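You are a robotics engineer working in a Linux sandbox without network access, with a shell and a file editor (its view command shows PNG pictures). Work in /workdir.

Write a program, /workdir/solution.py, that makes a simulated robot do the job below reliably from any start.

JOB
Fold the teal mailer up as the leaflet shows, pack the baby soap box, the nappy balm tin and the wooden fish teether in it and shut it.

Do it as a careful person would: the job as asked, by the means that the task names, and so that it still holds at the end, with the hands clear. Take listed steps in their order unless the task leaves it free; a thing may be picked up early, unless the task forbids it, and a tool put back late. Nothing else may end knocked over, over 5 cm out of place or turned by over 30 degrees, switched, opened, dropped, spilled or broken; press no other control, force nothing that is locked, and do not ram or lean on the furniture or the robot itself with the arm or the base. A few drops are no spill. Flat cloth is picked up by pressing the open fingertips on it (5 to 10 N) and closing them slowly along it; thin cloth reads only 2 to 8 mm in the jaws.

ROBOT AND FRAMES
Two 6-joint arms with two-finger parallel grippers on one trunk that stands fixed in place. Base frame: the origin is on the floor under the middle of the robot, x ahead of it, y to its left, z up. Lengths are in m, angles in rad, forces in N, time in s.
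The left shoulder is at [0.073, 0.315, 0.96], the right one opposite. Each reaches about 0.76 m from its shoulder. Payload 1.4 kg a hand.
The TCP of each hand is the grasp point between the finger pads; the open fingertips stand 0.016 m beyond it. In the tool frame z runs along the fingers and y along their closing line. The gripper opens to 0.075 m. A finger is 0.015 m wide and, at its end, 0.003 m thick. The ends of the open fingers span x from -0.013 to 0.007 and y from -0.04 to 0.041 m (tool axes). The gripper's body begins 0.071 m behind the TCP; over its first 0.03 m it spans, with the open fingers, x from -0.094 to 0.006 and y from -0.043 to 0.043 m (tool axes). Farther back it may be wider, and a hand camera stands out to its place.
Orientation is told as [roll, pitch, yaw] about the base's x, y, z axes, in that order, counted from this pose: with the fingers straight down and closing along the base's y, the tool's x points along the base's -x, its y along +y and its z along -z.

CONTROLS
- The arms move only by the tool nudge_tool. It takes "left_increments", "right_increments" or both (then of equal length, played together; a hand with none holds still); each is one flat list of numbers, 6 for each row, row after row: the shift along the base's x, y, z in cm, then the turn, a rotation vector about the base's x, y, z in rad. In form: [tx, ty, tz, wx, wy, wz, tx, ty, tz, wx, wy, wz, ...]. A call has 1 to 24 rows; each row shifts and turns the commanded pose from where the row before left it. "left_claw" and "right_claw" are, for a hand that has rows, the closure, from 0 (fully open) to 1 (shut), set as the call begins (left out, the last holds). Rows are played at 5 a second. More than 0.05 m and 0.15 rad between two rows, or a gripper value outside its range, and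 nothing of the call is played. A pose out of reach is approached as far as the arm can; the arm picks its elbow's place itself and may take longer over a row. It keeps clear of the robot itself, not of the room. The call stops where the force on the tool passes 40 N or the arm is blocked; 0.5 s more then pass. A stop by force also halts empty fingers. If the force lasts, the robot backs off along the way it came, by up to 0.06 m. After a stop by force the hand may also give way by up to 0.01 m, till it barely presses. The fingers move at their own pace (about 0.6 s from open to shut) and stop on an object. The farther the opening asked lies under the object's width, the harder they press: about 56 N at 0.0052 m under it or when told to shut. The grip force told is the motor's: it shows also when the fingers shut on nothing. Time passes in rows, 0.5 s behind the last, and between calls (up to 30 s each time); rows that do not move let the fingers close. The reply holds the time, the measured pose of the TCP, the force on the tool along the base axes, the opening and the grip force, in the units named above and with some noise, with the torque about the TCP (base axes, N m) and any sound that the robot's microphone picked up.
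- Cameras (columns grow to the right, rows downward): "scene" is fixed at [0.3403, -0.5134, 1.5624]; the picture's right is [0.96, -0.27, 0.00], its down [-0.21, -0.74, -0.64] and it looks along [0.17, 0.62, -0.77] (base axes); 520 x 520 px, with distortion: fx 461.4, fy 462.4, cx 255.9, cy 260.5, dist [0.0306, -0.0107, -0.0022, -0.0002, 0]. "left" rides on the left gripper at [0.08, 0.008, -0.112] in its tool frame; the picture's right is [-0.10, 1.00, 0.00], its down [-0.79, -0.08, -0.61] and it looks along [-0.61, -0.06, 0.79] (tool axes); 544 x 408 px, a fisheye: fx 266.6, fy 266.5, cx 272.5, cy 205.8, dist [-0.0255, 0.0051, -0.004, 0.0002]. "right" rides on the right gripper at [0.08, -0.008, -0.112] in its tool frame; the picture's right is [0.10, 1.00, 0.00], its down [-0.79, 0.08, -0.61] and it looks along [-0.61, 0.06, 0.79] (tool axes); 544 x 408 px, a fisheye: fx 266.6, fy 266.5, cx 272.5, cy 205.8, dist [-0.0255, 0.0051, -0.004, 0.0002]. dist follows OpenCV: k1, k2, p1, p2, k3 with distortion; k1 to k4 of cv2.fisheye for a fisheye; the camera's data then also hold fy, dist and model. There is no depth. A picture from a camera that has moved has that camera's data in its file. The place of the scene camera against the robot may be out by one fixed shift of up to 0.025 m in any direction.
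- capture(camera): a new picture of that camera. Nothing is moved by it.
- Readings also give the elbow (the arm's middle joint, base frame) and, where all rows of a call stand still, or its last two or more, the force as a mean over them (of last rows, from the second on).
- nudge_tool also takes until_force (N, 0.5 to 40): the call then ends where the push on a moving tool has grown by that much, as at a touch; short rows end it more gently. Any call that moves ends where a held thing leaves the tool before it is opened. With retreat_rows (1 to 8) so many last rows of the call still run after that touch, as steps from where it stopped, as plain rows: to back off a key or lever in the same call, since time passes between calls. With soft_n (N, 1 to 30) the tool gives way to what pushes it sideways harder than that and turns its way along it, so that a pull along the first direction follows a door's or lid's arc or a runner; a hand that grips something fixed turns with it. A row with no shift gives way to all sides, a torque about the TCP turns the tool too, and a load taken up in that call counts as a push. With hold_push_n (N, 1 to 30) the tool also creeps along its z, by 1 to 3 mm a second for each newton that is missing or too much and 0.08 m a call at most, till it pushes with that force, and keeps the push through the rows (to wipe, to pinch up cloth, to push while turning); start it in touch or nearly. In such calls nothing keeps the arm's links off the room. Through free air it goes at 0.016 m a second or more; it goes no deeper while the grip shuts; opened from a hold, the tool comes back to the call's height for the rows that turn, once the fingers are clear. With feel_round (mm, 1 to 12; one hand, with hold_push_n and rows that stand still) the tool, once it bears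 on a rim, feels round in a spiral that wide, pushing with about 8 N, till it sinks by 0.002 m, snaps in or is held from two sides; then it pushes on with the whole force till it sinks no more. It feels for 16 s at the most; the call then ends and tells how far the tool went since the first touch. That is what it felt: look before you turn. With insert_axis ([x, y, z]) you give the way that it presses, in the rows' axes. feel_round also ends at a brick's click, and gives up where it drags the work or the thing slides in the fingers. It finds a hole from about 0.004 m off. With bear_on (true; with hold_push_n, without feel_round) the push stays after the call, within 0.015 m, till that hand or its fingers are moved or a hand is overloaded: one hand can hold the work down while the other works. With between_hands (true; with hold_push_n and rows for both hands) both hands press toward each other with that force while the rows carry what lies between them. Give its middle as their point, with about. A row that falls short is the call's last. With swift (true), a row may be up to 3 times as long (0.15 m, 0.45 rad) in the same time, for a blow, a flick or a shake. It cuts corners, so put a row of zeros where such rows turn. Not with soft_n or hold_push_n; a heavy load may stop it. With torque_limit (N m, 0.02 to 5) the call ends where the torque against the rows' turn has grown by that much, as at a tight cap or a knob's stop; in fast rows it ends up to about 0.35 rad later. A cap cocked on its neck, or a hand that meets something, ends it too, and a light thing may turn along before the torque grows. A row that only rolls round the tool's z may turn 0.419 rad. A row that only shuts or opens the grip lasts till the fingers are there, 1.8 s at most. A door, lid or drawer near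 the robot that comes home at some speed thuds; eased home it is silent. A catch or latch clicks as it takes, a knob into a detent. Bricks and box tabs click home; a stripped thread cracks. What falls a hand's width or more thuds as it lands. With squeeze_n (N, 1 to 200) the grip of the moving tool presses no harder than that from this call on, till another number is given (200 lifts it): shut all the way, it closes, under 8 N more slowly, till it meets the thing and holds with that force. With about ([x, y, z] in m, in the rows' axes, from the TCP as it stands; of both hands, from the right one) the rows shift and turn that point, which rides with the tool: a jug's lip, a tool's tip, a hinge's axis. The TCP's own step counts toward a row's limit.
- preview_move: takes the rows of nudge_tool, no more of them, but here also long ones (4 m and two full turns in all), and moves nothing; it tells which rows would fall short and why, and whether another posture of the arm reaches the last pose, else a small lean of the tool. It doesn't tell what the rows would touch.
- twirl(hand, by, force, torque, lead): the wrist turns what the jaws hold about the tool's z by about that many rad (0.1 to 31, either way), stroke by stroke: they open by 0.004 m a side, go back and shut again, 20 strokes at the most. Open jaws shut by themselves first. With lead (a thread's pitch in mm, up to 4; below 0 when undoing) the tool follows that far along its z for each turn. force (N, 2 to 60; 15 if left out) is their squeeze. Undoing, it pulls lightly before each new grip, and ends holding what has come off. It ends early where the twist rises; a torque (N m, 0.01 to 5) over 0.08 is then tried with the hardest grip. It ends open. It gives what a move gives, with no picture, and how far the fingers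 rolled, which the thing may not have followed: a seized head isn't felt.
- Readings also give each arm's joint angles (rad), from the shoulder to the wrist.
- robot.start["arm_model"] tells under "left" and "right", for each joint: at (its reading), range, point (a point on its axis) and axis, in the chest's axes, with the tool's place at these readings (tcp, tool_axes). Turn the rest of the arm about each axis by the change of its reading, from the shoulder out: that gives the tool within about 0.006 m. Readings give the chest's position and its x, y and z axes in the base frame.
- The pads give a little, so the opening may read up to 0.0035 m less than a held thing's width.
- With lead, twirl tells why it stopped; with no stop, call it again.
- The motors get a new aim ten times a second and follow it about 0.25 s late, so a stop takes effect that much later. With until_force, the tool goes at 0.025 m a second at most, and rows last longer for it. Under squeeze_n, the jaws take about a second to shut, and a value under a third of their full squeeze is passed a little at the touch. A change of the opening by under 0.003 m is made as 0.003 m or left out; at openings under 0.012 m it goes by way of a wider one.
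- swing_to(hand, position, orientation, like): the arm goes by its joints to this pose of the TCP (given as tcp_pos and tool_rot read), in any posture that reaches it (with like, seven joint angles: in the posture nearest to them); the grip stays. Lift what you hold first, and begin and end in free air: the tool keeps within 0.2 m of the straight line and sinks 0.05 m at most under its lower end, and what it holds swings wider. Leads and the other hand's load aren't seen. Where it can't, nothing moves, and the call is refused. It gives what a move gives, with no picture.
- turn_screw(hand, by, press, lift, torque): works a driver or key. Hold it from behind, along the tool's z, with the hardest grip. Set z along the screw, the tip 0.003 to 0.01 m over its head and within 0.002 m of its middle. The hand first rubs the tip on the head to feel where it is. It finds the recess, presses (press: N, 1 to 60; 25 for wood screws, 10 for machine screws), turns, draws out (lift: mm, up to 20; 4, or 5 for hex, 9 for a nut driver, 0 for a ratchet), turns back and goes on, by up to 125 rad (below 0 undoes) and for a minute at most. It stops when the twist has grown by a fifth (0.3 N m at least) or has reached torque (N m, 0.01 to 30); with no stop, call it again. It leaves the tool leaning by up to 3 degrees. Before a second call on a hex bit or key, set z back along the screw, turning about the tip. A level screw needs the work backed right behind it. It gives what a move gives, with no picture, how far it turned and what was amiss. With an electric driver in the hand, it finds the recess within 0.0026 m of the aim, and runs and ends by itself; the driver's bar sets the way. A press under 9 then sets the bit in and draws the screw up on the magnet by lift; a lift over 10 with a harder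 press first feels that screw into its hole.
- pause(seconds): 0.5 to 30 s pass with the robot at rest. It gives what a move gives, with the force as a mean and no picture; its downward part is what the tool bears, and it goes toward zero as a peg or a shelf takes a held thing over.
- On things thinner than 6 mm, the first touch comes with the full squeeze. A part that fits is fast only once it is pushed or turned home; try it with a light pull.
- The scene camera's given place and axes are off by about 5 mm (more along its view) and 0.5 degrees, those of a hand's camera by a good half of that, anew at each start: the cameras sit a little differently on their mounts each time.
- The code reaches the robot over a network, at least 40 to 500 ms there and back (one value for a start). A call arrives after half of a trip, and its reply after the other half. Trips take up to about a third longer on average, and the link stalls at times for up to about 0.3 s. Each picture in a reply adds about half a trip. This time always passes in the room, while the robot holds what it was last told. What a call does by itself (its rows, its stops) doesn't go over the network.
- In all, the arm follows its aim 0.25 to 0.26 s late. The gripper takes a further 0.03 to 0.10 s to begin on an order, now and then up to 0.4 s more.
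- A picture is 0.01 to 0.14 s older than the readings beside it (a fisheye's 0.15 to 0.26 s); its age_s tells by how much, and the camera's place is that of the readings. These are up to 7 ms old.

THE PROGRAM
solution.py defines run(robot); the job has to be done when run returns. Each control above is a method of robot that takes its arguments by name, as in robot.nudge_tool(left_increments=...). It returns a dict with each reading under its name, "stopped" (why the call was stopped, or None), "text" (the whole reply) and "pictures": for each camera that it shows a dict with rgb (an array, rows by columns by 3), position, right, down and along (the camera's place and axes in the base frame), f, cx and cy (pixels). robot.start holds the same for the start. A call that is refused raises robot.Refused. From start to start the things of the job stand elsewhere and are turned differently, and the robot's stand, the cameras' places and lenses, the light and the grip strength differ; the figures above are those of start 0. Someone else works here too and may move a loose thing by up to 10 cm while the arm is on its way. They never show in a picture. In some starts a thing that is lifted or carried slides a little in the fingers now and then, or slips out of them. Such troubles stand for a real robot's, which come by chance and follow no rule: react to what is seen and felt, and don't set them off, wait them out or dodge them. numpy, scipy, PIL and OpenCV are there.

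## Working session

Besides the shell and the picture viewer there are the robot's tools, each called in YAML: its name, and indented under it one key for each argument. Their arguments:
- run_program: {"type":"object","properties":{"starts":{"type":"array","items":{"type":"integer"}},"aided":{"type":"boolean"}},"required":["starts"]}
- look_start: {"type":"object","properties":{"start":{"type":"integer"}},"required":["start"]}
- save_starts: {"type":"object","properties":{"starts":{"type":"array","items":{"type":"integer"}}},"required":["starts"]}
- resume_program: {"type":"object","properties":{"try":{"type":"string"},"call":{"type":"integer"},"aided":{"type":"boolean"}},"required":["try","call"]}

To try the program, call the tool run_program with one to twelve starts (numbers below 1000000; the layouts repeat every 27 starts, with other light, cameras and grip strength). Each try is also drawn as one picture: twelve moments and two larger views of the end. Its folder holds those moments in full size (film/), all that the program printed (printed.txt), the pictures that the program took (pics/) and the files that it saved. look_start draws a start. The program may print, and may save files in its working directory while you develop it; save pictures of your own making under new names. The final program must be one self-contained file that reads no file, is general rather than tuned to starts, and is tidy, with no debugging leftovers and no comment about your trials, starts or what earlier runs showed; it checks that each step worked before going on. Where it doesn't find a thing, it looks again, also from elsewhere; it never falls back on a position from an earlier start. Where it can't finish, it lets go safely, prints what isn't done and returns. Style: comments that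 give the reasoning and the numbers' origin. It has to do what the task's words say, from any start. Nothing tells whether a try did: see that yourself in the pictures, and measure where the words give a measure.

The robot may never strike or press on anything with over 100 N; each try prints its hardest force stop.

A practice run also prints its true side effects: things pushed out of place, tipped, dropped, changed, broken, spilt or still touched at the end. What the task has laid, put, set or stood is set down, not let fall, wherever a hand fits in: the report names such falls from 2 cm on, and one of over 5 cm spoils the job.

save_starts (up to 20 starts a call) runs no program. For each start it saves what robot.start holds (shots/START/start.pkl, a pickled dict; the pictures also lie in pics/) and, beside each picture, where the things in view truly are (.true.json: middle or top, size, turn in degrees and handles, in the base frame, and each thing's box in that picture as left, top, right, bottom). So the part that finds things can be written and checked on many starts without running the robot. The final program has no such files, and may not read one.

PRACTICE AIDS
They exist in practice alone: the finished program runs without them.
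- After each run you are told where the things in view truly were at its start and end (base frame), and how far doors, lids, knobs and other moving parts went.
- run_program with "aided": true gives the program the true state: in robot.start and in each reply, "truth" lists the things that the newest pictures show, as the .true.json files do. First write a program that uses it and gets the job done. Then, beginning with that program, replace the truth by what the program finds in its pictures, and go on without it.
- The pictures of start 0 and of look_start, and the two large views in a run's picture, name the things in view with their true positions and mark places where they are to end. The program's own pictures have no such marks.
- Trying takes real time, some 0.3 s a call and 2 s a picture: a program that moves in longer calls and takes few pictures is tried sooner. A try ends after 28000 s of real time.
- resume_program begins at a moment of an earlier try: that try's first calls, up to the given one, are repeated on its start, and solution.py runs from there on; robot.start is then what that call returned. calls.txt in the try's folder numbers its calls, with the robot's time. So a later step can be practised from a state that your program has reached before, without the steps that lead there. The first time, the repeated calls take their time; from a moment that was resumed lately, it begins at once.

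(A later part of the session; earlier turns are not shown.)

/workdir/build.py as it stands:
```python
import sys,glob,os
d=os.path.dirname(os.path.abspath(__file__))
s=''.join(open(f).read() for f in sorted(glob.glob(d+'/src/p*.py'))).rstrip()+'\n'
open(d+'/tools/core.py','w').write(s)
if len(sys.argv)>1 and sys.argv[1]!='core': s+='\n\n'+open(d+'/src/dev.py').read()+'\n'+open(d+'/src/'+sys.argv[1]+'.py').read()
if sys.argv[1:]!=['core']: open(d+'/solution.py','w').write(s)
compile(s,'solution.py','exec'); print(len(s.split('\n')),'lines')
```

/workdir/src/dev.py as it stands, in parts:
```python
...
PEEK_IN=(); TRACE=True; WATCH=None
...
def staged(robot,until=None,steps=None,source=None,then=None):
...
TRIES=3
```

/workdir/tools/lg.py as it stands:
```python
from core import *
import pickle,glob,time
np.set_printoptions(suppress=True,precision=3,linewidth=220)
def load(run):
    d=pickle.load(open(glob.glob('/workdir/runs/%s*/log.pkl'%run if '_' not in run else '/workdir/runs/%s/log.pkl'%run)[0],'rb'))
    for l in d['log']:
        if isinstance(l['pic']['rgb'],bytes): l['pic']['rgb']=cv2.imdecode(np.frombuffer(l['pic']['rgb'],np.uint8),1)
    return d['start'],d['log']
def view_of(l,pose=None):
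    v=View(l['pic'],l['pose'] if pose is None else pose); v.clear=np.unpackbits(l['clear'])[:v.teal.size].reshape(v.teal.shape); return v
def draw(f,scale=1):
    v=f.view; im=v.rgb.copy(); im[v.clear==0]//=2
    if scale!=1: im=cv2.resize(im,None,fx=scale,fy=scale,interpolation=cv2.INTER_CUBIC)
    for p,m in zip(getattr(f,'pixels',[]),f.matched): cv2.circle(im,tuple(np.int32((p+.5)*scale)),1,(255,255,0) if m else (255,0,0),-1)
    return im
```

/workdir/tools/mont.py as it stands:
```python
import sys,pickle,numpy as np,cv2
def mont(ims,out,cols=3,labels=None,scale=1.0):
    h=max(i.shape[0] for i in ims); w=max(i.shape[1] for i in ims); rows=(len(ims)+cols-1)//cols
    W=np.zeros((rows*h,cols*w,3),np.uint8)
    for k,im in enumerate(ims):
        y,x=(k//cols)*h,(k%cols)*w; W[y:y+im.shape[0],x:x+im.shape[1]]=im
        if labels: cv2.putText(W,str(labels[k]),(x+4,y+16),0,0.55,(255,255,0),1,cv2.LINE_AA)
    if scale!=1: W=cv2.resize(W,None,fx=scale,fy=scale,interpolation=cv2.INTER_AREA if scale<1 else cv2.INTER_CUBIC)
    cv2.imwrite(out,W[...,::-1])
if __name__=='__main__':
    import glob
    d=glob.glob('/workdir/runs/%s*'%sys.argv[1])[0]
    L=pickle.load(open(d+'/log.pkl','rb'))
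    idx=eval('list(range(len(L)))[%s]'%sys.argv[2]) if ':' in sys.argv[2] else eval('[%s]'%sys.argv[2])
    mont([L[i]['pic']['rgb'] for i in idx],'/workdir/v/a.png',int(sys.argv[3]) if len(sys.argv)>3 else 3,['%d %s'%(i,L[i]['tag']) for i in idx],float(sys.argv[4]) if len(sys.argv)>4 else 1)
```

```bash
cd /workdir; cat src/p2_arm.py src/p3_view.py src/p3b_things.py src/p3c_calibration.py
```

```text
# ---------------------------------------------------------------------------------- the arms

JOINTS = [0, 1, 3, 4, 5, 6]  # the third of the seven readings belongs to no real joint
TIP = at((2, 0, 16.5))       # the fingertips' middle in the tool frame
# Newton metres for a radian between a joint's aim and its motor, and radians that a newton metre
# bends behind the motor: found by pushing on the table.
STIFFNESS = np.array([300, 400, 350, 16, 15, 11.0])
FLEX = np.array([0.001, 0.0011, 0.0011, 0.005, 0.005, 0.005])


class Arm:
    """Kinematics of one arm, from its joints to the fingertips, and the errors of its readings."""

    def __init__(self, start, name):
        model = start['arm_model'][name]
        chest = at(1000 * np.array(start['chest position']))
        self.zero = np.array(model['at'])[JOINTS]
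        self.limits = np.array(model['range'])[JOINTS]
        self.points = apply(chest, 1000 * np.array(model['point'])[JOINTS])
        self.axes = np.array(model['axis'], float)[JOINTS]
        self.axes /= np.linalg.norm(self.axes, axis=1, keepdims=True)
        tool = Rotation.from_matrix(np.array(model['tool_axes']).T).as_matrix()
        self.tool = chest @ at(1000 * np.array(model['tcp']), tool) @ TIP
        self.errors = USUAL_ERRORS.copy()
        # With all joints at zero the arm stands upright, which shows its link lengths.
        M, p, axes = self.forward(np.zeros(6))
        wrist, forearm = np.r_[p[5, 0], p[4, 1:]], p[3] - p[2]
        self.sense = np.sign(axes[0, 2])
        self.shoulder = np.array([p[1, 0] - p[0, 0], p[1, 2]])
        self.links = p[2, 2] - p[1, 2], np.hypot(forearm[0], forearm[2]), wrist[2] - p[3, 2]
        self.crank = np.arctan2(forearm[0], forearm[2])
        self.wrist = apply(inverse(M), wrist)

    def forward(self, q):
        """The fingertips' pose, and a point on each joint's axis with its direction."""
        R, p, points, axes = np.eye(3), np.zeros(3), [], []
        for point, axis, angle in zip(self.points, self.axes, q - self.zero):
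            points.append(R @ point + p)
            axes.append(R @ axis)
            R = R @ spin(axis, angle)
            p = points[-1] - R @ point
        return at(p, R) @ self.tool, np.array(points), np.array(axes)

    def solve(self, M):
        """Joints for the pose M, and the margin to the nearest limit (below 0: out of reach)."""
        upper, fore, last = self.links
        wrist = apply(M, self.wrist)
        out = wrist[:2] - self.points[0, :2]
        azimuth = np.arctan2(out[1], out[0])
        R = spin((0, 0, 1), -azimuth) @ M[:3, :3]
        z = R[:, 2]
        pitch = np.arctan2(z[0], z[2]) % (2 * np.pi)
        aim = np.array([norm(out) - last * np.sin(pitch), wrist[2] - last * np.cos(pitch)])
        aim -= self.shoulder
        bend = np.arccos(np.clip((aim @ aim - upper ** 2 - fore ** 2) / (2 * upper * fore), -1, 1))
        lift = np.arctan2(*aim) - np.arctan2(fore * np.sin(bend), upper + fore * np.cos(bend))
        elbow = bend - self.crank
        x = np.array([np.cos(pitch), 0, -np.sin(pitch)])
        roll = np.arctan2(np.cross(x, R[:, 0]) @ z, x @ R[:, 0])
        q = np.array([self.sense * azimuth, lift, elbow, pitch - lift - elbow,
                      np.arccos(np.clip(self.sense * z[1], -1, 1)), self.sense * roll])
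        slack = np.minimum(q - self.limits[:, 0], self.limits[:, 1] - q).min()
        return q, min(slack, (upper + fore - norm(aim)) / 125)

    def levers(self, q):
        """Metres that the fingertips move for a radian of each joint."""
        M, points, axes = self.forward(q)
        return np.cross(axes, M[:3, 3] - points) / 1000

    def weights(self, q):
        """Gravity's torque on each joint; rough masses will do, as the calibration scales it."""
        M, p, axes = self.forward(q)
        centres = np.array([(p[1] + p[2]) / 2, (p[2] + p[3]) / 2, p[4], p[5],
                            apply(M, (-46, 0, -100))])
        loads = np.outer([1.4, 1.0, 0.45, 0.4, 0.6], [0, 0, -0.0098])
        return np.array([axes[i] @ np.cross(centres - p[i], loads)[max(i - 1, 0):].sum(0)
                         for i in range(6)])

    def misreading(self, q):
        return self.errors[OFFSETS] + self.errors[BENDING] * self.weights(q)

    def stand(self):
        """How the arm's foot truly stands against its drawing."""
        return shift(about(self.points[0], from_vector([*self.errors[TILT], 0])), *self.errors[FOOT])

    def truly(self, q):
        """The fingertips' true pose when the joints read q."""
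        return self.stand() @ self.forward(q + self.misreading(q))[0]

    def camera(self):
        """The camera's true pose against its drawing."""
        return at(self.errors[LENS], from_vector(self.errors[GAZE]))


# An arm's errors: its camera's place (mm) and aim, its foot's place (mm) and tilt, each joint's
# zero, and its bending (rad for a newton metre); with their means and spreads on such arms.
LENS, GAZE, FOOT, TILT, OFFSETS, BENDING = np.split(np.arange(23), [3, 6, 9, 11, 17])
USUAL_ERRORS = np.r_[np.zeros(10), -0.015, 0, 0.008, -0.004, 0, 0, 0,
                     0, 0.0004, 0.0009, 0.0063, 0.009, 0]
ERROR_SPREAD = np.r_[[3] * 3, [0.005] * 3, 8, 5, 3, 0.005, 0.01, [0.012] * 3, [0.04] * 3,
                     1e-5, 0.0003, 0.0003, 0.001, 0.002, 1e-5]
# ------------------------------------------------------------------------------------ seeing

def block(xs, ys, zs):
    return np.array([(x, y, z) for x in xs for y in ys for z in zs], float)


def hand_parts(opening):
    """Convex parts of a hand in the fingertips' frame, after the sizes given for the gripper."""
    profile = [(3, 0), (-4, 0), (-44, -44), (-96, -70), (3, -40), (3, -80), (-96, -80)]
    parts = [np.array([(x, s * (opening / 2 + t), z) for x, z in profile for t in (0, 2 - 0.31 * z)])
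             for s in (1, -1)]
    parts.append(block((-96, 8), np.linspace(-52, 52, 7), (-76, -98, -120)))
    parts.append(block((-78, -14), (-32, 0, 32), (-110, -160, -210)))
    return parts


class View:
    """One picture with the camera's pose, its tealness, and where the robot is in the way."""

    def __init__(self, picture, pose):
        self.lens, self.pose, self.rgb = picture, pose, picture['rgb']
        soft = cv2.GaussianBlur(self.rgb.astype(np.float32), (0, 0), 0.7)
        # Green and blue over red, against the brightness: card reads about 0.5, in shadow too,
        # and wood, the things and the robot read 0 or less.
        self.teal = (soft[..., 1:].mean(-1) - soft[..., 0]) / (soft.mean(-1) + 12)
        self.clear = np.zeros(self.teal.shape, np.uint8)
        self.clear[3:-3, 3:-3] = 1
        if picture['model'] == 'fisheye':  # its picture ends in a circle
            rows, columns = np.indices(self.teal.shape)
            self.clear[np.hypot(columns - picture['cx'], rows - picture['cy']) > 262] = 0

    def project(self, points):
        x, y, z = np.moveaxis(apply(inverse(self.pose), points), -1, 0)
        lens, k = self.lens, self.lens['dist']
        if lens['model'] == 'fisheye':
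            r = np.hypot(x, y) + 1e-9
            t = np.minimum(np.arctan2(r, z), 1.5)
            scale = t * np.polyval([k[3], k[2], k[1], k[0], 1], t * t) / r
        else:
            z = np.maximum(z, 1)
            scale = np.polyval([k[1], k[0], 1], np.minimum((x * x + y * y) / (z * z), 1)) / z
        return np.stack([lens['f'] * x * scale + lens['cx'], lens['fy'] * y * scale + lens['cy']], -1)

    def hide(self, part):
        if apply(inverse(self.pose), part)[:, 2].max() > 20:
            hull = cv2.convexHull(np.int32(np.clip(self.project(part), -2000, 2000)))
            cv2.fillConvexPoly(self.clear, hull, 0)
            cv2.polylines(self.clear, [hull], True, 0, 7)

    @staticmethod
    def sample(image, pixels):
        pixels = np.float32(pixels)
        return cv2.remap(image, pixels[..., 0], pixels[..., 1], cv2.INTER_LINEAR)

    def rectify(self, image, plane, size, step):
        """`image` seen square on to the plane z = 0 of a frame, rows along its y."""
        u, v = np.meshgrid(*[(np.arange(n) - (n - 1) / 2) * step for n in size])
        return self.sample(image, self.project(apply(plane, np.stack([u, v, 0 * u], -1))))


class Fit:
    """The folded mailer laid over one picture by its edges, where teal ends.

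    The unknowns are the mailer's place on the table, a small error of the camera's pose, and the
    creases named in `spreads`; each is tied to its first guess by its spread.
    """

    def __init__(self, view, box, angles, spreads, slide, camera=(1.5, 0.35)):
        self.view, self.guess, self.hinges = view, (box, angles), list(spreads)
        self.spread = np.r_[slide, slide, slide / 2.5, [camera[0]] * 3, [camera[1]] * 3,
                            list(spreads.values())]
        self.x = np.zeros(len(self.spread))
        for doubt in (1, 0.8, 0.6, 0.4, 0.25, 0.15, 0.08, 0.04, 0.02):
            self.improve(doubt)
        self.faults = self.stray_pixels(self.place()) / 25 + (~self.matched).sum()
        self.score = 0.3 * self.matched.sum() - self.faults

    def place(self):
        x, (box, angles) = self.x, self.guess
        self.box = shift(box @ at(R=rz(x[2])), x[0], x[1], 0)
        self.angles = {**angles, **{h: angles.get(h, 0) + d for h, d in zip(self.hinges, x[9:])}}
        # Moving the mailer about the camera is the same as moving the camera the other way.
        self.error = shift(about(self.view.pose[:3, 3], from_vector(np.radians(x[6:9]))), *x[3:6])
        return np.array([self.error @ self.box @ M for M in panel_frames(self.angles).values()])

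    def edges(self, frames):
        """The edge samples that the camera should see, with their pixels and outward normals."""
        view, eye, M = self.view, self.view.pose[:3, 3], frames[EDGE_PANEL]
        points = np.einsum('nij,nj->ni', M[:, :3, :3], EDGE_POINT) + M[:, :3, 3]
        out, face = np.einsum('nij,nj->ni', M[:, :3, :3], EDGE_OUT), M[:, :3, 2]
        sight = points - eye
        range_ = np.linalg.norm(sight, axis=1)
        sight /= range_[:, None]
        facing = (face * sight).sum(1)
        across = np.cross(np.cross(face, out), sight)
        across /= np.linalg.norm(across, axis=1, keepdims=True) + 1e-9
        across *= np.sign((across * out).sum(1))[:, None]
        # A cut edge is brown, so teal ends at the near face; a crease is teal all round.
        points += HALF * np.where(EDGE_CUT[:, None], -np.sign(facing)[:, None] * face, across)
        pixel = range_ / view.lens['f']
        seen = crosses(frames, eye, points, EDGE_PANEL) > 1 - 4 / range_
        alone = np.isinf(crosses(frames, eye, points + across * (2 + 3 * pixel)[:, None]))
        brown = EDGE_CUT & (-(out * sight).sum(1) * 2 * HALF > 1.5 * pixel)
        brown &= crosses(frames, eye, points + 3 * out, EDGE_PANEL) > 1 + 4 / range_
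        pixels = view.project(points)
        free = view.sample(view.clear, pixels[None])[0] > 0
        use = np.flatnonzero(seen & (alone | brown) & free & (np.abs(facing) > 0.07))
        points, pixels = points[use], pixels[use]
        slope = np.stack([view.project(points + e) - pixels for e in np.eye(3)], -1)
        along = np.einsum('nij,nj->ni', slope, np.cross(face, out)[use])
        normals = along[:, ::-1] * [1, -1] / (np.linalg.norm(along, axis=1, keepdims=True) + 1e-9)
        gain = np.einsum('ni,nij->nj', normals, slope)
        sign = np.sign((gain * across[use]).sum(1))[:, None]
        return EDGE_PANEL[use], points, pixels, normals * sign, gain * sign

    def improve(self, doubt):
        frames = self.place()
        self.panels, points, pixels, normals, gain = self.edges(frames)
        self.matched, self.doubt = np.zeros(len(points), bool), np.diag(self.spread ** 2)
        if len(points) < 5:
            return

        def swing(axis, point):
            return np.radians((gain * np.cross(axis, points - point)).sum(1))

        columns = [gain[:, 0], gain[:, 1], swing((0, 0, 1), self.box[:3, 3]), *gain.T]
        columns += [swing(axis, self.view.pose[:3, 3]) for axis in np.eye(3)]
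        for hinge in self.hinges:
            M, (_, point, axis, _, _) = frames[NAMES.index(hinge)], PANELS[hinge]
            columns.append(swing(M[:3, :3] @ axis, apply(M, point)) * carried_by(hinge)[self.panels])
        J = np.array(columns).T

        # Seek each edge along its normal, as far as the doubt that is left could have moved it.
        reach = np.clip(doubt * np.linalg.norm(J * self.spread, axis=1), 1.5, 25)
        steps = np.arange(-int(2 * reach.max()) - 2, int(2 * reach.max()) + 2.1, 0.5)
        line = pixels[:, None] + steps[:, None] * normals[:, None]
        teal, clear = self.view.sample(self.view.teal, line), self.view.sample(self.view.clear, line)
        teal = np.clip(teal, -0.1, 0.5)
        drop = (teal[:, :-6] - teal[:, 6:]) * (teal[:, :-6] > 0.15) * clear[:, :-6] * clear[:, 6:]
        steps = steps[3:-3]
        best = np.argmax(drop * np.exp(-0.5 * (steps / reach[:, None]) ** 2), 1)
        near = drop * (np.abs(steps - steps[best, None]) <= 2)
        found = near.max(1) > 0.15
        miss = (near ** 2 @ steps) / ((near ** 2).sum(1) + 1e-9)

        # Neighbouring samples err together, so four of them count as one with a pixel's error.
        left, prior = miss, np.diag(self.spread ** -2.0)
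        for width in (1, 0.6, 0.4):
            weight = found / (1 + (left / (1 + width * reach)) ** 2) ** 2 / (4 + reach ** 2)
            inform = J.T @ (J * weight[:, None]) + prior
            step = np.linalg.solve(inform, J.T @ (weight * miss) - prior @ self.x)
            left = miss - J @ step
        self.x = self.x + step
        self.matched = found & (np.abs(left) < 1.5)
        self.doubt, self.pixels = np.linalg.inv(inform), pixels

    def stray_pixels(self, frames):
        """How many pixels are teal without card to explain them, or the other way round."""
        M = frames[EDGE_PANEL]
        pixels = self.view.project(np.einsum('nij,nj->ni', M[:, :3, :3], EDGE_POINT) + M[:, :3, 3])
        card = np.zeros_like(self.view.clear)
        for k in range(len(NAMES)):
            cv2.fillPoly(card, [np.int32(16 * np.clip(pixels[EDGE_PANEL == k], -2000, 2000))], 1, shift=4)
        wrong = (card ^ (self.view.teal > 0.12)) & self.view.clear
        return int(cv2.morphologyEx(wrong, cv2.MORPH_OPEN, np.ones((4, 4), np.uint8)).sum())

    def good(self, share):
        return self.matched.sum() >= max(40, share * len(self.matched))

    def support(self, name):
        """How many edge samples that turn with this crease were found, and how many were due."""
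        mine = carried_by(name)[self.panels]
        return int(self.matched[mine].sum()), int(mine.sum())


def likely_places(view, box, angles):
    """Where else the mailer may stand: the places at which most of its faces fall on teal."""
    frames = np.array(list(panel_frames(angles).values()))[EDGE_PANEL[::2]]
    inside = (EDGE_POINT - 5 * EDGE_OUT)[::2]
    points = np.einsum('nij,nj->ni', frames[:, :3, :3], inside) + frames[:, :3, 3]
    vote = np.float32(np.where(view.teal > 0.15, 1, -2) * (view.clear > 0))
    moves = block(range(-120, 121, 10), range(-120, 121, 10), [0])
    best = []
    for turn in range(-40, 41, 8):
        M = box @ at(R=rz(turn))
        scores = view.sample(vote, view.project(apply(M, points) + moves[:, None])).sum(1)
        best.append((scores.max(), shift(M, *moves[scores.argmax()])))
    return [M for _, M in sorted(best, key=lambda hit: -hit[0])[:3]]


def measure(view, box, angles, spreads, slide):
    """The best fit from several first guesses, since one fit finds only edges that are near."""
    def better(fit, others):
        other = max(others, key=lambda other: other.score)
        return other if other.score > fit.score + 9 and other.faults < fit.faults - 6 else fit

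    def refolded(fit):
        for hinge in 2 * sorted(spreads, key=NAMES.index):
            found, due = fit.support(hinge)
            if spreads[hinge] > 4 and fit.faults > 12 and (due - found > max(5, due / 4) or due < 8):
                fits = [Fit(view, fit.box, {**fit.angles, hinge: guess}, spreads, slide)
                        for guess in range(-45, 100, 18)]
                # No crease comes to rest much beyond a right angle.
                fit = better(fit, [other for other in fits if other.angles[hinge] < 105] or [fit])
        return fit

    first = Fit(view, box, angles, spreads, slide)
    fit = refolded(first)
    if not (first.good(0.7) or fit.good(0.8)):
        moved = max((Fit(view, M, angles, spreads, 8) for M in likely_places(view, box, angles)),
                    key=lambda other: other.score)
        fit = better(fit, [refolded(moved)])
    return fit


def find_blank(view):
    """The flat blank's rough pose: its shape is slid and turned over the rectified table."""
    step, half = 6.0, 47  # the blank reaches 250 mm from its middle
    centre, size = (480, 50), (2 * half + 121,) * 2
    plane = at((*centre, TABLE + 2 * HALF))
    teal = view.rectify(view.teal, plane, size, step)
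    vote = np.where(teal > 0.15, 1, -1) * (view.rectify(view.clear, plane, size, step) > 0)
    best = (-np.inf,)
    for yaw in range(0, 360, 4):
        shape = np.zeros((2 * half + 1,) * 2, np.uint8)
        for panel in PANELS.values():
            corners = (panel[3] - MIDDLE[:2]) @ rz(yaw)[:2, :2].T / step + half
            cv2.fillPoly(shape, [np.int32(corners * 16)], 1, shift=4)
        template = 2.0 * shape - cv2.dilate(shape, np.ones((9, 9), np.uint8))
        scores = cv2.matchTemplate(np.float32(vote), np.float32(template), cv2.TM_CCORR)
        _, score, _, corner = cv2.minMaxLoc(scores)
        if score > best[0]:
            middle = centre + (np.array(corner) + half - (size[0] - 1) / 2) * step
            best = score, on_table(*middle, yaw) @ inverse(at(MIDDLE))
    return best[1]


class Thing:
    """A thing to pack: its outline about its middle, long side along x, and where it lies."""

    HEIGHT = 18.5

    def __init__(self, name, half, tint, width, waist, slot):
        self.name, self.slot = name, slot
        self.width, self.waist = width, waist  # how wide it is where it is gripped, and that x
        self.outline = np.array(half + [(x, -y) for x, y in half[::-1]], float)
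        self.tint = np.array(tint, np.float32)  # how it stands out from wood, in Lab
        self.round = len(half) > 10
        self.pose, self.packed = None, False

    def stencils(self, yaw, drop, step):
        """Its edges by doubled direction, and its face against a ring round it.

        `drop` is how far its foot seems shifted from its top, which shows one side wall.
        """
        half = int(62 / step)
        corners = self.outline @ rz(yaw)[:2, :2].T
        edges = np.zeros((2 * half + 1,) * 2 + (2,), np.float32)
        for a, b in zip(corners, np.roll(corners, -1, 0)):
            out = np.array([b[1] - a[1], a[0] - b[0]]) / norm(b - a)
            line = a + (b - a) * np.linspace(0, 1, int(2 * norm(b - a) / step) + 2)[:, None]
            doubled = np.array([out[0] ** 2 - out[1] ** 2, 2 * out[0] * out[1]])
            walled = out @ drop > 3
            for moved, weight in ((drop, 0.4 * walled), (0, 1 - 0.3 * walled)):
                x, y = np.int32(np.round((line + moved) / step + half)).clip(0, 2 * half).T
                np.add.at(edges, (y, x), doubled * weight * norm(b - a) / len(line))
        face = np.zeros(edges.shape[:2], np.uint8)
        cv2.fillPoly(face, [np.int32((corners / step + half) * 16)], 1, shift=4)
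        ring = cv2.dilate(face, np.ones((2 * int(14 / step) + 1,) * 2, np.uint8)) - face
        return edges / np.linalg.norm(edges, axis=2).sum(), face / face.sum(), ring / ring.sum()

    def match(self, view, centre, radius, step, yaws):
        """The best score, up to 1.5, and pose for its top face within `radius` of `centre`."""
        n = 2 * (int(radius / step) + int(62 / step)) + 1
        rgb, teal, clear = (view.rectify(image, at(centre), (n, n), step)
                            for image in (view.rgb, view.teal, view.clear))
        lab = np.float32(cv2.cvtColor(rgb, cv2.COLOR_RGB2LAB))
        soft = cv2.GaussianBlur(lab * np.float32([0.5, 1.5, 1.5]), (0, 0), 0.8)
        gy, gx = np.gradient(soft, axis=(0, 1))
        xx, xy, yy = [(a * b).sum(-1) * (clear > 0) for a, b in ((gx, gx), (gx, gy), (gy, gy))]
        grain = np.dstack([xx - yy, 2 * xy]) / (xx + yy + 6 * step)[..., None]
        grain = np.float32(np.dstack([grain, teal > 0.1]))  # a teal face counts against it
        tint = lab @ self.tint
        bare = (teal < 0.1) & (clear > 0)
        tint = np.float32(np.where(bare, tint, np.median(tint[bare]) if bare.any() else 0))
        eye = view.pose[:3, 3] - centre
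        drop = eye[:2] * self.HEIGHT / (eye[2] + self.HEIGHT)
        best = (-np.inf, None)
        for yaw in yaws[:1] if self.round else yaws:
            edges, face, ring = self.stencils(yaw, drop, step)
            stands_out = cv2.matchTemplate(tint, np.float32(face - ring), cv2.TM_CCORR)
            scores = cv2.matchTemplate(grain, np.float32(np.dstack([edges, -face])), cv2.TM_CCORR)
            _, score, _, corner = cv2.minMaxLoc(scores + 0.5 * np.tanh(stands_out / 8))
            if score > best[0]:
                offset = (np.array(corner) - int(radius / step)) * step
                best = score, at((*(centre[:2] + offset), centre[2] - self.HEIGHT), rz(yaw))
        return best

    def seek(self, view, near, radius):
        """Its score and pose, sought on the level of the point `near`: roughly, then finely."""
        top = np.array([0, 0, self.HEIGHT])
        _, rough = self.match(view, near + top, radius, 3.0, np.arange(0, 360, 8))
        return self.match(view, rough[:3, 3] + top, 14, 1.0, yaw_of(rough) + np.arange(-8, 9, 2))


def things_to_pack():
    """The first two go to the mailer's ends, `slot` from its middle, and the last between them."""
    disc = [(25 * np.cos(a), 25 * np.sin(a)) for a in np.radians(np.arange(7.5, 180, 15))]
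    fish = [(44, 2), (25, 21), (20, 23), (14, 22), (-22.5, 6), (-40, 17.5), (-44, 15)]
    return [Thing('baby soap box', [(37.5, 24), (-37.5, 24)], (0, -0.3, 0.7), 48, 0, 42),
            Thing('nappy balm tin', disc, (0.05, 0.8, -0.5), 48, 0, 42),
            Thing('wooden fish teether', fish, (0.08, -0.3, 0.8), 44, 15, 0)]


class Calibration:
    """A Kalman filter over both arms' errors and the flat blank's place (x, y, yaw)."""

    UNMODELLED = np.diag([0.3] * 3 + [0.06] * 3) ** 2  # mm and degrees that the model leaves over

    def __init__(self, hands):
        self.hands, self.blank = hands, None
        self.spread = np.r_[ERROR_SPREAD, ERROR_SPREAD, 100, 100, 30]
        self.doubt = np.diag(self.spread ** 2)

    def forget_blank(self):
        self.doubt[-3:] = self.doubt[:, -3:] = 0
        self.doubt[-3:, -3:] = np.diag(self.spread[-3:] ** 2)

    def adopt(self, x):
        self.hands[0].arm.errors, self.hands[1].arm.errors = np.split(x[:-3], 2)
        self.blank = on_table(*x[-3:])

    def learn(self, hand, fit):
        """Take in one picture; refuse it if the blank can't be where it was thought to be."""
        seen, q = inverse(fit.error @ fit.box) @ fit.view.pose, hand.joints()

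        def miss(x):
            self.adopt(x)
            A, B = self.blank @ seen, hand.arm.truly(q) @ hand.mount @ hand.arm.camera()
            return np.r_[(B - A)[:3, 3], np.degrees(turn_between(A, B))]

        blank = fit.box if self.blank is None else self.blank
        x = prior = np.r_[self.hands[0].arm.errors, self.hands[1].arm.errors, blank[:2, 3],
                          yaw_of(blank)]
        for _ in range(3):
            now, steps = miss(x), 1e-3 * self.spread
            H = np.array([miss(x + step) - now for step in np.diag(steps)]).T / steps
            expected = H @ self.doubt @ H.T + fit.doubt[3:9, 3:9] / 3 + self.UNMODELLED
            gain = self.doubt @ H.T @ np.linalg.inv(expected)
            news = now + H @ (prior - x)
            x = prior - gain @ news
        self.surprise = news @ np.linalg.solve(expected, news)  # about 6 by chance
        self.adopt(x if self.surprise < 60 else prior)
        if self.surprise < 60:
            self.doubt = self.doubt - gain @ expected @ gain.T
        return self.surprise < 60

    def sight(self, hand, view):
        """Find the flat blank in a picture and learn from it."""
        fit = None if self.blank is None else Fit(view, self.blank, {}, {}, 1e-3, (12, 2.5))
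        if fit is None or not fit.good(0.75):
            fit = Fit(view, find_blank(view), {}, {}, 1e-3, (12, 2.5))
        if not fit.good(0.75):
            return False
        if self.learn(hand, fit):
            return True
        self.forget_blank()
        return self.learn(hand, fit)
```

```bash
cd /workdir; grep -h "heard" runs/1{09,10,11,12,13}_*/log.txt | sed 's/.*heard/heard/' | sort | uniq -c; sed -n '/==== pack_soap/,$p' runs/111_start26/log.txt | grep -v "^ *File\|Traceback\|^    [a-z~^]" | cut -c1-170 | head -90
```

```text
     14 heard: click, click
==== pack_soap at call 586, t=892, real 801
  #587 relax:855 l [ 42 -54  39] lag [2 0 0] F [ 2 -2  1] op 2.7 
  #588 pack:1657 l [ 42 -54  39] lag [1 0 0] F [ 2 -2  0] op 23.7 
  #589 pack:1657 l [ 68 -54  81] lag [0 0 1] F [ 0  0 -2] op 23.7 
  #590 pack:1660 r [322 -57 199] lag [-1 -1  1] F [0 4 1] op 0.0 
  #591 pack:1661 l [ 69 -54 128] lag [-1  0  2] F [-1  0 -2] op 23.7 
#594 look pack left 278/326 err (-1 3 0.6) moved (2 4 -0.0) back 89/89 lid -28/-29 | off:  
  #596 sight_thing:1092 l [322 118  75] lag [-1  3  0] F [-1 -2  1] op 74.8 
#598 seek soap 130 1.23 [536. 312.] err (0 -2 -179.9)
  #599 pick:1125 l [321 120   7] lag [ 0  0 -2] F [-1  1  2] op 74.8 
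  #600 pick:1127 l [321 121   6] lag [ 0 -1 -1] F [0 0 1] op 47.7 
#600 picked baby soap box 47.7
  #601 put_in:1633 l [321 120  32] lag [0 0 3] F [ 0  0 -2] op 47.7 
   ! 602 stopped in row 6 (left hand): the held thing left the tool; the commanded pose is now the measured one
  #602 put_in:1634 l [247  61  35] lag [0 0 0] F [0 2 0] op 20.9 
PRINT pack: a move was stopped (stopped in row 6 (left hand): the held thing left the tool; the commanded pose is now the measured one); trying again
  #603 relax:855 l [244  67  39] lag [ 3 -6 -5] F [0 3 0] op 0.0 
  #604 let_go:1881 l [244  66  38] lag [ 3 -5 -4] F [0 0 0] op 25.1 
  #605 let_go:1882 l [244  44  82] lag [ 4 -5 -3] F [ 0  3 -1] op 25.1 
  #606 relax:855 r [320 -62 200] lag [ 0  0 -1] F [ 0 -1 -2] op 0.0 
  #607 let_go:1881 r [320 -62 200] lag [0 0 0] F [0 0 0] op 25.1 
  #608 let_go:1882 r [319 -66 249] lag [ 0 -1  0] F [ 0 -2 -1] op 25.1 
  #609 let_go:1885 l [244  43 111] lag [ 3 -5 -1] F [ 0  2 -2] op 25.1 
  #610 let_go:1886 l [245  44 131] lag [ 3 -5 -1] F [ 0  0 -1] op 25.1 
  #611 let_go:1886 l [338 -51 203] lag [ 4 -5 -3] F [ 0 -3 -1] op 25.1 
  #612 let_go:1886 r [318 -63 201] lag [ 1  1 -1] F [0 2 1] op 25.1 
  #613 find_things:1030 l [369 -63 232] lag [ 3 -3 -2] F [-1 -4 -2] op 0.0 
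  #616 find_things:1032 l [340 -55 199] lag [ 1 -1  1] F [0 2 1] op 0.0 
#616 seek soap 290 1.32 [501. 269.] err (-1 -1 -179.9)
#619 look pack left 284/333 err (1 2 0.4) moved (1 -1 -0.3) back 89/89 lid -28/-29 | off:  
  #621 sight_thing:1092 l [282  85  79] lag [-1  0 -4] F [ 1 -1  2] op 75.0 
#623 seek soap 130 1.32 [501. 271.] err (-1 -3 -179.9)
  #624 pick:1125 l [283  85   7] lag [ 0 -1 -2] F [1 0 2] op 75.0 
  #625 pick:1127 l [282  85   6] lag [ 1 -1 -1] F [ 0 -1  2] op 47.7 
#625 picked baby soap box 47.7
   ! 626 stopped in row 2 (left hand): the held thing left the tool; the commanded pose is now the measured one
  #626 put_in:1633 l [282  84  33] lag [0 0 0] F [ 0  1 -1] op 44.8 
PRINT pack: a move was stopped (stopped in row 2 (left hand): the held thing left the tool; the commanded pose is now the measured one); trying again
  #627 lower:832 l [281  85  23] lag [ 1  0 -1] F [ 1 -3  0] op 23.8 
  #628 lower:832 l [281  92  23] lag [  1  -7 -12] F [ 1 -7 14] op 0.4 
  #629 relax:855 l [281  93  24] lag [ 0 -1 -1] F [ 1 -1  2] op 0.0 
  #630 release:1140 l [281  93  23] lag [ 0 -1 -1] F [ 0 -1  0] op 60.3 
#630 released soap(-277 88 9 y-91 t0) balm(-380 28 9 y79 t0) fish(558 53 9 y62 t0)
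  #631 relax:855 l [281  95  25] lag [ 0 -2 -1] F [ 1 -2  0] op 60.3 
  #632 let_go:1881 l [280  93  24] lag [ 1 -1  0] F [0 0 0] op 75.0 
  #633 let_go:1882 l [280  71  66] lag [ 1 -2  1] F [0 2 0] op 75.0 
  #634 relax:855 r [317 -62 201] lag [0 0 0] F [ 0 -1 -2] op 25.1 
  #635 let_go:1881 r [317 -62 201] lag [0 0 0] F [0 0 0] op 50.0 
  #636 let_go:1882 r [317 -66 250] lag [0 0 1] F [ 1  1 -1] op 50.0 
  #637 let_go:1885 l [280  69  95] lag [1 0 2] F [ 0 -1 -2] op 75.0 
  #638 let_go:1886 l [280  71 129] lag [ 1 -2  1] F [ 1  0 -2] op 75.0 
  #639 let_go:1886 l [342 -55 200] lag [ 0 -2  0] F [0 3 2] op 75.0 
  #640 let_go:1886 r [317 -61 202] lag [ 0  1 -2] F [-1  1  1] op 50.0 
#643 look pack left 305/353 err (1 3 0.3) moved (-0 0 -0.1) back 88/89 lid -28/-29 | off:  
  #645 sight_thing:1092 l [279  92  76] lag [ 2  1 -1] F [ 0 -2  0] op 75.0 
#647 seek soap 130 1.33 [505. 268.] err (-1 -3 179.1)
  #648 pick:1125 l [280  88   7] lag [ 0 -1 -2] F [0 0 2] op 75.0 
  #649 pick:1127 l [279  88   6] lag [ 1 -1 -1] F [0 0 1] op 47.7 
#649 picked baby soap box 47.7
  #650 put_in:1633 l [280  88  32] lag [0 0 3] F [ 1  2 -3] op 47.7 
   ! 651 stopped in row 4 (left hand): the held thing left the tool; the commanded pose is now the measured one
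  #651 put_in:1634 l [219  25  35] lag [0 0 0] F [ 0  1 -1] op 19.2 
         ~~~~~^^^^^^^^^^^^^^^^^^
<run_path>.Failed: a move was stopped (stopped in row 4 (left hand): the held thing left the tool; the commanded pose is now the measured one)

PRINT FAILED in pack_soap 651 Failed('a move was stopped (stopped in row 4 (left hand): the held thing left the tool; the commanded pose is now the measured one)')
```

```bash
cd /workdir; for d in $(ls -d runs/* | sort -t/ -k2 -n); do f=$d/log.txt; [ -f $f ] || continue; p=$(grep -c "picked " $f); s=$(grep -c "PRINT.*\(held thing\|slipped out\)" $f); [ $p -gt 0 ] && echo -n "$(basename $d):$p/$s "; done; echo; ls runs/111_start26; cat runs/111_start26/printed.txt | tail -20; sed -n 596,604p runs/111_start26/calls.txt | cut -c1-250
```

```text
086_start21:3/0 086_start26:2/0 089_start24:1/0 089_start26:3/0 090_start1:3/0 090_start13:1/0 090_start6:1/0 100_start13:2/0 102_start13:3/0 105_start0:3/0 105_start13:1/0 105_start19:1/0 105_start3:2/0 105_start6:3/0 105_start9:2/0 108_start1:7/0 108_start10:2/1 108_start15:2/1 108_start19:4/0 108_start22:5/0 108_start3:2/0 109_start10:1/0 109_start3:2/0 109_start5:2/0 109_start8:3/0 111_start1:3/0 111_start15:6/0 111_start21:6/0 111_start26:5/3 111_start3:2/0 
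calls.txt
film
film.png
log.pkl
log.txt
pics
printed.txt
solution.py
states.pkl
roll_side: the right side wall has not locked; trying again
roll_side: the right side wall has not locked; trying again
pack: a move was stopped (stopped in row 6 (left hand): the held thing left the tool; the commanded pose is now the measured one); trying again
pack: a move was stopped (stopped in row 2 (left hand): the held thing left the tool; the commanded pose is now the measured one); trying again
FAILED in pack_soap 651 Failed('a move was stopped (stopped in row 4 (left hand): the held thing left the tool; the commanded pose is now the measured one)')
596 906.9 s nudge_tool
597 908.1 s pause
598 908.3 s capture
599 910.7 s nudge_tool
600 913.4 s nudge_tool
601 914.6 s nudge_tool
602 917.6 s nudge_tool
603 918.5 s nudge_tool
604 919.6 s nudge_tool
```

```bash
cd /workdir; grep -A5 "picked" runs/111_start26/log.txt | head -14 | cut -c1-170; echo; for r in 108_start10 108_start15; do grep -B6 -A2 "PRINT.*\(held thing\|slipped out\)" runs/$r/log.txt | cut -c1-170; done; echo; grep -h "picked" runs/089_start26/log.txt runs/086_start26/log.txt; grep -n "squeeze_n" runs/089_start26/solution.py | head; cd tools; cat sh.py | head -30
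```

```text
#73 picked baby soap box 47.7
#77 released soap(242 -317 9 y41 t0) balm(150 -260 9 y-150 t0) fish(-283 391 9 y-167 t0)
#81 seek balm 130 1.27 [568. 210.] err (-1 3 3.1)
#83 picked nappy balm tin 48.2
#87 released soap(242 -317 9 y41 t0) balm(350 -301 9 y-150 t0) fish(-284 391 9 y-167 t0)
#93 sight right True surprise 4 err (0 -0 -0.0) mid [ 481. -122.] yaw 138.9
#101 touch left [-50.9 124.1   6.2] F [ 1. -1.  3.]
#107 touch right [194.2  53.2   4.7] F [0. 3. 5.]
#112 sight right True surprise 1 err (-0 -0 0.1) mid [449. -92.] yaw 159.7
--
#600 picked baby soap box 47.7
  #601 put_in:1633 l [321 120  32] lag [0 0 3] F [ 0  0 -2] op 47.7 
   ! 602 stopped in row 6 (left hand): the held thing left the tool; the commanded pose is now the measured one
  #602 put_in:1634 l [247  61  35] lag [0 0 0] F [0 2 0] op 20.9 

#63 seek balm 290 1.34 [457. 397.] err (-0 -1 134.4)
#67 seek fish 290 1.25 [ 483. -405.] err (-0 1 0.4)
#70 sight right True surprise 11 err (0 0 0.0) mid [433. -46.] yaw -132.7
#74 seek soap 130 1.38 [337. 241.] err (-1 1 1.4)
#76 picked baby soap box 47.7
   ! 78 stopped in row 7 (left hand): the held thing left the tool; the commanded pose is now the measured one
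PRINT park: a move was stopped (stopped in row 7 (left hand): the held thing left the tool; the commanded pose is now the measured one); trying again
#90 seek soap 290 1.40 [388. 255.] err (-0 1 0.4)
#93 seek soap 130 1.38 [389. 255.] err (-1 -0 0.4)
#71 seek soap 290 1.26 [691. 452.] err (4 3 -179.2)
#71 seek balm 290 1.33 [531. 386.] err (0 -4 110.8)
#74 sight right True surprise 3 err (0 -0 0.7) mid [442.  81.] yaw -104.1
#77 seek fish 130 1.26 [ 467. -151.] err (2 -2 -1.2)
#79 picked wooden fish teether 45.1
   ! 81 stopped in row 7 (right hand): the held thing left the tool; the commanded pose is now the measured one
PRINT park: a move was stopped (stopped in row 7 (right hand): the held thing left the tool; the commanded pose is now the measured one); trying again
#93 seek fish 290 0.47 [671. 472.] err (200 -667 75.8)
#97 seek fish 290 1.26 [ 516. -208.] err (-3 0 -0.2)

#73 picked baby soap box 47.7
#83 picked nappy balm tin 48.2
#137 picked nappy balm tin 48.4
#73 picked baby soap box 47.7
#83 picked nappy balm tin 48.2
986:                hand.grip(0, squeeze_n=20)
990:                hand.grip(75, squeeze_n=200)
999:    hand.grip(thing.width + 12, squeeze_n=200)
from lg import *
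from mont import mont
import sys
st,log=load(sys.argv[1]); ns=eval('[%s]'%sys.argv[2]) if ':' not in sys.argv[2] else [l['n'] for l in log if int(sys.argv[2].split(':')[0])<=l['n']<=int(sys.argv[2].split(':')[1])]
L=[l for l in log if l['n'] in ns]
mont([l['pic']['rgb'] for l in L],'../v/a.png',int(sys.argv[3]) if len(sys.argv)>3 else 3,['%d %s %s'%(l['n'],l['cam'],l['tag']) for l in L],float(sys.argv[4]) if len(sys.argv)>4 else 1)
```

```bash
cd /workdir; cat > src/x_p.py <<'E'
ORACLE=False; PEEK_IN=(); TRIES=6; WATCH=None
def run(robot):
    staged(robot,until='fold_wing_right')
E
python3 build.py x_p
```

```text
2079 lines
```

resume_program:
  try: "111_start26"
  call: 586
  aided: true

```text
start 26: the program ran to its end; ended at 1167 s after 196 calls; force stops 0; side effects: none; picture: runs/114_start26/film.png
truly, at the start (base frame, m): teal mailer middle [0.521, -0.086, 0.741], turned 139.0 degrees; baby soap box middle [0.484, 0.229, 0.749], turned -114.0 degrees; teal mailer inside top [0.519, -0.089, 0.743], turned 139.0 degrees; nappy balm tin middle [0.578, 0.209, 0.749], turned -11.0 degrees; wooden fish teether middle [0.479, -0.567, 0.749], turned -28.0 degrees; teal mailer tuck flap middle [0.362, -0.269, 0.741], turned to -0.0 degrees (shut 90.0, open 0.0); teal mailer lid middle [0.413, -0.21, 0.741], turned to -0.0 degrees (shut 90.0, open 0.0); teal mailer left lid wing middle [0.498, -0.285, 0.741], turned to 0.0 degrees (shut 90.0, open 0.0); teal mailer right lid wing middle [0.327, -0.136, 0.741], turned to 0.0 degrees (shut 90.0, open 0.0); teal mailer back wall middle [0.466, -0.149, 0.741], turned to -0.0 degrees (shut 90.0, open 0.0); teal mailer left back ear middle [0.561, -0.229, 0.741], turned to 0.0 degrees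 (shut 90.0, open 0.0); teal mailer right back ear middle [0.374, -0.066, 0.741], turned to 0.0 degrees (shut 90.0, open 0.0); teal mailer left outer wall middle [0.621, -0.173, 0.741], turned to -0.0 degrees (shut 90.0, open 0.0); teal mailer right outer wall middle [0.421, 0.001, 0.741], turned to -0.0 degrees (shut 90.0, open 0.0); teal mailer left wall top middle [0.645, -0.194, 0.741], turned to 0.0 degrees (shut 90.0, open 0.0); teal mailer right wall top middle [0.397, 0.022, 0.741], turned to 0.0 degrees (shut 90.0, open 0.0)
truly, at the end (base frame, m): teal mailer middle [0.426, -0.008, 0.741], turned -90.0 degrees; baby soap box middle [0.43, 0.05, 0.752], turned 178.0 degrees; teal mailer inside top [0.43, -0.008, 0.743], turned -90.0 degrees; nappy balm tin middle [0.433, -0.071, 0.752], turned -9.0 degrees; wooden fish teether middle [0.434, -0.008, 0.752], turned 1.0 degrees; teal mailer lid middle [0.506, -0.008, 0.845], turned to -28.7 degrees (shut 90.0, open 0.0); teal mailer right wall top middle [0.426, -0.108, 0.799], turned to 90.9 degrees (shut 90.0, open 0.0); teal mailer right lid wing middle [0.504, -0.121, 0.848], turned to 9.8 degrees (shut 90.0, open 0.0); teal mailer tuck flap middle [0.545, -0.008, 0.913], turned to 0.1 degrees (shut 90.0, open 0.0); teal mailer back wall middle [0.48, -0.008, 0.771], turned to 89.3 degrees (shut 90.0, open 0.0); teal mailer front wall middle [0.372, -0.008, 0.77], turned to 89.8 degrees (shut 90.0, open 0.0); teal mailer right inner wall middle [0.426, -0.104, 0.771], turned to 88.4 degrees (shut 90.0, open 0.0); teal mailer right outer wall middle [0.426, -0.112, 0.771], turned to 89.5 degrees (shut 90.0, open 0.0); teal mailer left wall top middle [0.426, 0.092, 0.799], turned to 91.3 degrees (shut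 90.0, open 0.0); teal mailer left lid wing middle [0.506, 0.105, 0.846], turned to 0.9 degrees (shut 90.0, open 0.0); teal mailer left inner wall middle [0.426, 0.088, 0.771], turned to 88.0 degrees (shut 90.0, open 0.0)
truly, parts that move: teal mailer tuck flap turns from 90 (shut) to 0 (open) degrees: -0 at the start, -0 to 0.1 on the way, 0.1 at the end; teal mailer lid turns from 90 (shut) to 0 (open) degrees: -0 at the start, -55 to 3.9 on the way, -28.7 at the end; teal mailer left lid wing turns from 90 (shut) to 0 (open) degrees: 0 at the start, 0 to 1.6 on the way, 0.9 at the end; teal mailer right lid wing turns from 90 (shut) to 0 (open) degrees: 0 at the start, -14 to 88.8 on the way, 9.8 at the end; teal mailer back wall turns from 90 (shut) to 0 (open) degrees: -0 at the start, -0 to 161.5 on the way, 89.3 at the end; teal mailer left back ear turns from 90 (shut) to 0 (open) degrees: 0 at the start, -40.1 to 169 on the way, 89.5 at the end; teal mailer right back ear turns from 90 (shut) to 0 (open) degrees: 0 at the start, -78.9 to 167.3 on the way, 89.5 at the end; teal mailer left outer wall turns from 90 (shut) to 0 (open) degrees: -0 at the start, -0 to 90.4 on the way, 89.5 at the end
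pack: a move was stopped (stopped in row 6 (left hand): the held thing left the tool; the commanded pose is now the measured one); trying again
pack: a move was stopped (stopped in row 2 (left hand): the held thing left the tool; the commanded pose is now the measured one); trying again
pack: a move was stopped (stopped in row 4 (left hand): the held thing left the tool; the commanded pose is now the measured one); trying again
ok 782
```

```bash
cd /workdir; sed -i 's/hand.grip(0, squeeze_n=20)/hand.grip(0, squeeze_n=40)/' src/p5_table.py; sed -i "s/until='fold_wing_right'/until='pack_tin'/" src/x_p.py; python3 build.py x_p; grep -n "released\|picked" runs/114_start26/log.txt | tail -8
```

```text
2079 lines
44:#630 released soap(-276 90 9 y-88 t0) balm(-380 28 9 y79 t0) fish(558 53 9 y62 t0)
60:#649 picked baby soap box 47.7
93:#687 picked baby soap box 47.7
106:#700 released soap(-40 2 12 y-90 t0) balm(-380 28 9 y79 t0) fish(558 53 9 y62 t0)
119:#719 picked nappy balm tin 48.2
132:#732 released soap(-40 2 12 y-90 t0) balm(44 5 12 y79 t0) fish(558 53 9 y62 t0)
157:#763 picked wooden fish teether 45.4
170:#776 released soap(-58 4 12 y-92 t0) balm(63 7 12 y81 t0) fish(0 8 12 y91 t0)
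```

resume_program:
  try: "111_start26"
  call: 586
  aided: true

```text
start 26: the program ran to its end; ended at 937 s after 33 calls; force stops 0; side effects: none; picture: runs/115_start26/film.png
truly, at the start (base frame, m): teal mailer middle [0.521, -0.086, 0.741], turned 139.0 degrees; baby soap box middle [0.484, 0.229, 0.749], turned -114.0 degrees; teal mailer inside top [0.519, -0.089, 0.743], turned 139.0 degrees; nappy balm tin middle [0.578, 0.209, 0.749], turned -11.0 degrees; wooden fish teether middle [0.479, -0.567, 0.749], turned -28.0 degrees; teal mailer tuck flap middle [0.362, -0.269, 0.741], turned to -0.0 degrees (shut 90.0, open 0.0); teal mailer lid middle [0.413, -0.21, 0.741], turned to -0.0 degrees (shut 90.0, open 0.0); teal mailer left lid wing middle [0.498, -0.285, 0.741], turned to 0.0 degrees (shut 90.0, open 0.0); teal mailer right lid wing middle [0.327, -0.136, 0.741], turned to 0.0 degrees (shut 90.0, open 0.0); teal mailer back wall middle [0.466, -0.149, 0.741], turned to -0.0 degrees (shut 90.0, open 0.0); teal mailer left back ear middle [0.561, -0.229, 0.741], turned to 0.0 degrees (shut 90.0, open 0.0); teal mailer right back ear middle [0.374, -0.066, 0.741], turned to 0.0 degrees (shut 90.0, open 0.0); teal mailer left outer wall middle [0.621, -0.173, 0.741], turned to -0.0 degrees (shut 90.0, open 0.0); teal mailer right outer wall middle [0.421, 0.001, 0.741], turned to -0.0 degrees (shut 90.0, open 0.0); teal mailer left wall top middle [0.645, -0.194, 0.741], turned to 0.0 degrees (shut 90.0, open 0.0); teal mailer right wall top middle [0.397, 0.022, 0.741], turned to 0.0 degrees (shut 90.0, open 0.0)
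truly, at the end (base frame, m): teal mailer middle [0.425, -0.008, 0.741], turned -90.0 degrees; baby soap box middle [0.428, 0.033, 0.752], turned 180.0 degrees; teal mailer inside top [0.429, -0.008, 0.743], turned -90.0 degrees; nappy balm tin middle [0.454, 0.371, 0.749], turned -11.0 degrees; wooden fish teether middle [0.479, -0.567, 0.749], turned -28.0 degrees; teal mailer lid middle [0.506, -0.008, 0.845], turned to -28.9 degrees (shut 90.0, open 0.0); teal mailer left wall top middle [0.425, 0.092, 0.799], turned to 91.3 degrees (shut 90.0, open 0.0); teal mailer left lid wing middle [0.505, 0.105, 0.846], turned to 0.9 degrees (shut 90.0, open 0.0); teal mailer tuck flap middle [0.544, -0.008, 0.913], turned to 0.1 degrees (shut 90.0, open 0.0); teal mailer back wall middle [0.479, -0.008, 0.771], turned to 89.3 degrees (shut 90.0, open 0.0); teal mailer left inner wall middle [0.425, 0.088, 0.771], turned to 88.0 degrees (shut 90.0, open 0.0); teal mailer front wall middle [0.371, -0.008, 0.77], turned to 89.9 degrees (shut 90.0, open 0.0); teal mailer left outer wall middle [0.425, 0.095, 0.771], turned to 89.5 degrees (shut 90.0, open 0.0); teal mailer right wall top middle [0.425, -0.109, 0.799], turned to 90.9 degrees (shut 90.0, open 0.0); teal mailer right lid wing middle [0.503, -0.121, 0.847], turned to 9.8 degrees (shut 90.0, open 0.0); teal mailer right inner wall middle [0.425, -0.105, 0.771], turned to 88.4 degrees (shut 90.0, open 0.0)
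truly, parts that move: teal mailer tuck flap turns from 90 (shut) to 0 (open) degrees: -0 at the start, -0 to 0.1 on the way, 0.1 at the end; teal mailer lid turns from 90 (shut) to 0 (open) degrees: -0 at the start, -29.2 to -0 on the way, -28.9 at the end; teal mailer left lid wing turns from 90 (shut) to 0 (open) degrees: 0 at the start, 0 to 0.9 on the way, 0.9 at the end; teal mailer right lid wing turns from 90 (shut) to 0 (open) degrees: 0 at the start, 0 to 9.8 on the way, 9.8 at the end; teal mailer back wall turns from 90 (shut) to 0 (open) degrees: -0 at the start, -0 to 89.3 on the way, 89.3 at the end; teal mailer left back ear turns from 90 (shut) to 0 (open) degrees: 0 at the start, 0 to 0 on the way, 0 at the end; teal mailer right back ear turns from 90 (shut) to 0 (open) degrees: 0 at the start, 0 to 89.5 on the way, 89.5 at the end; teal mailer left outer wall turns from 90 (shut) to 0 (open) degrees: -0 at the start, -0 to 89.5 on the way, 89.5 at the end
ok 619
```

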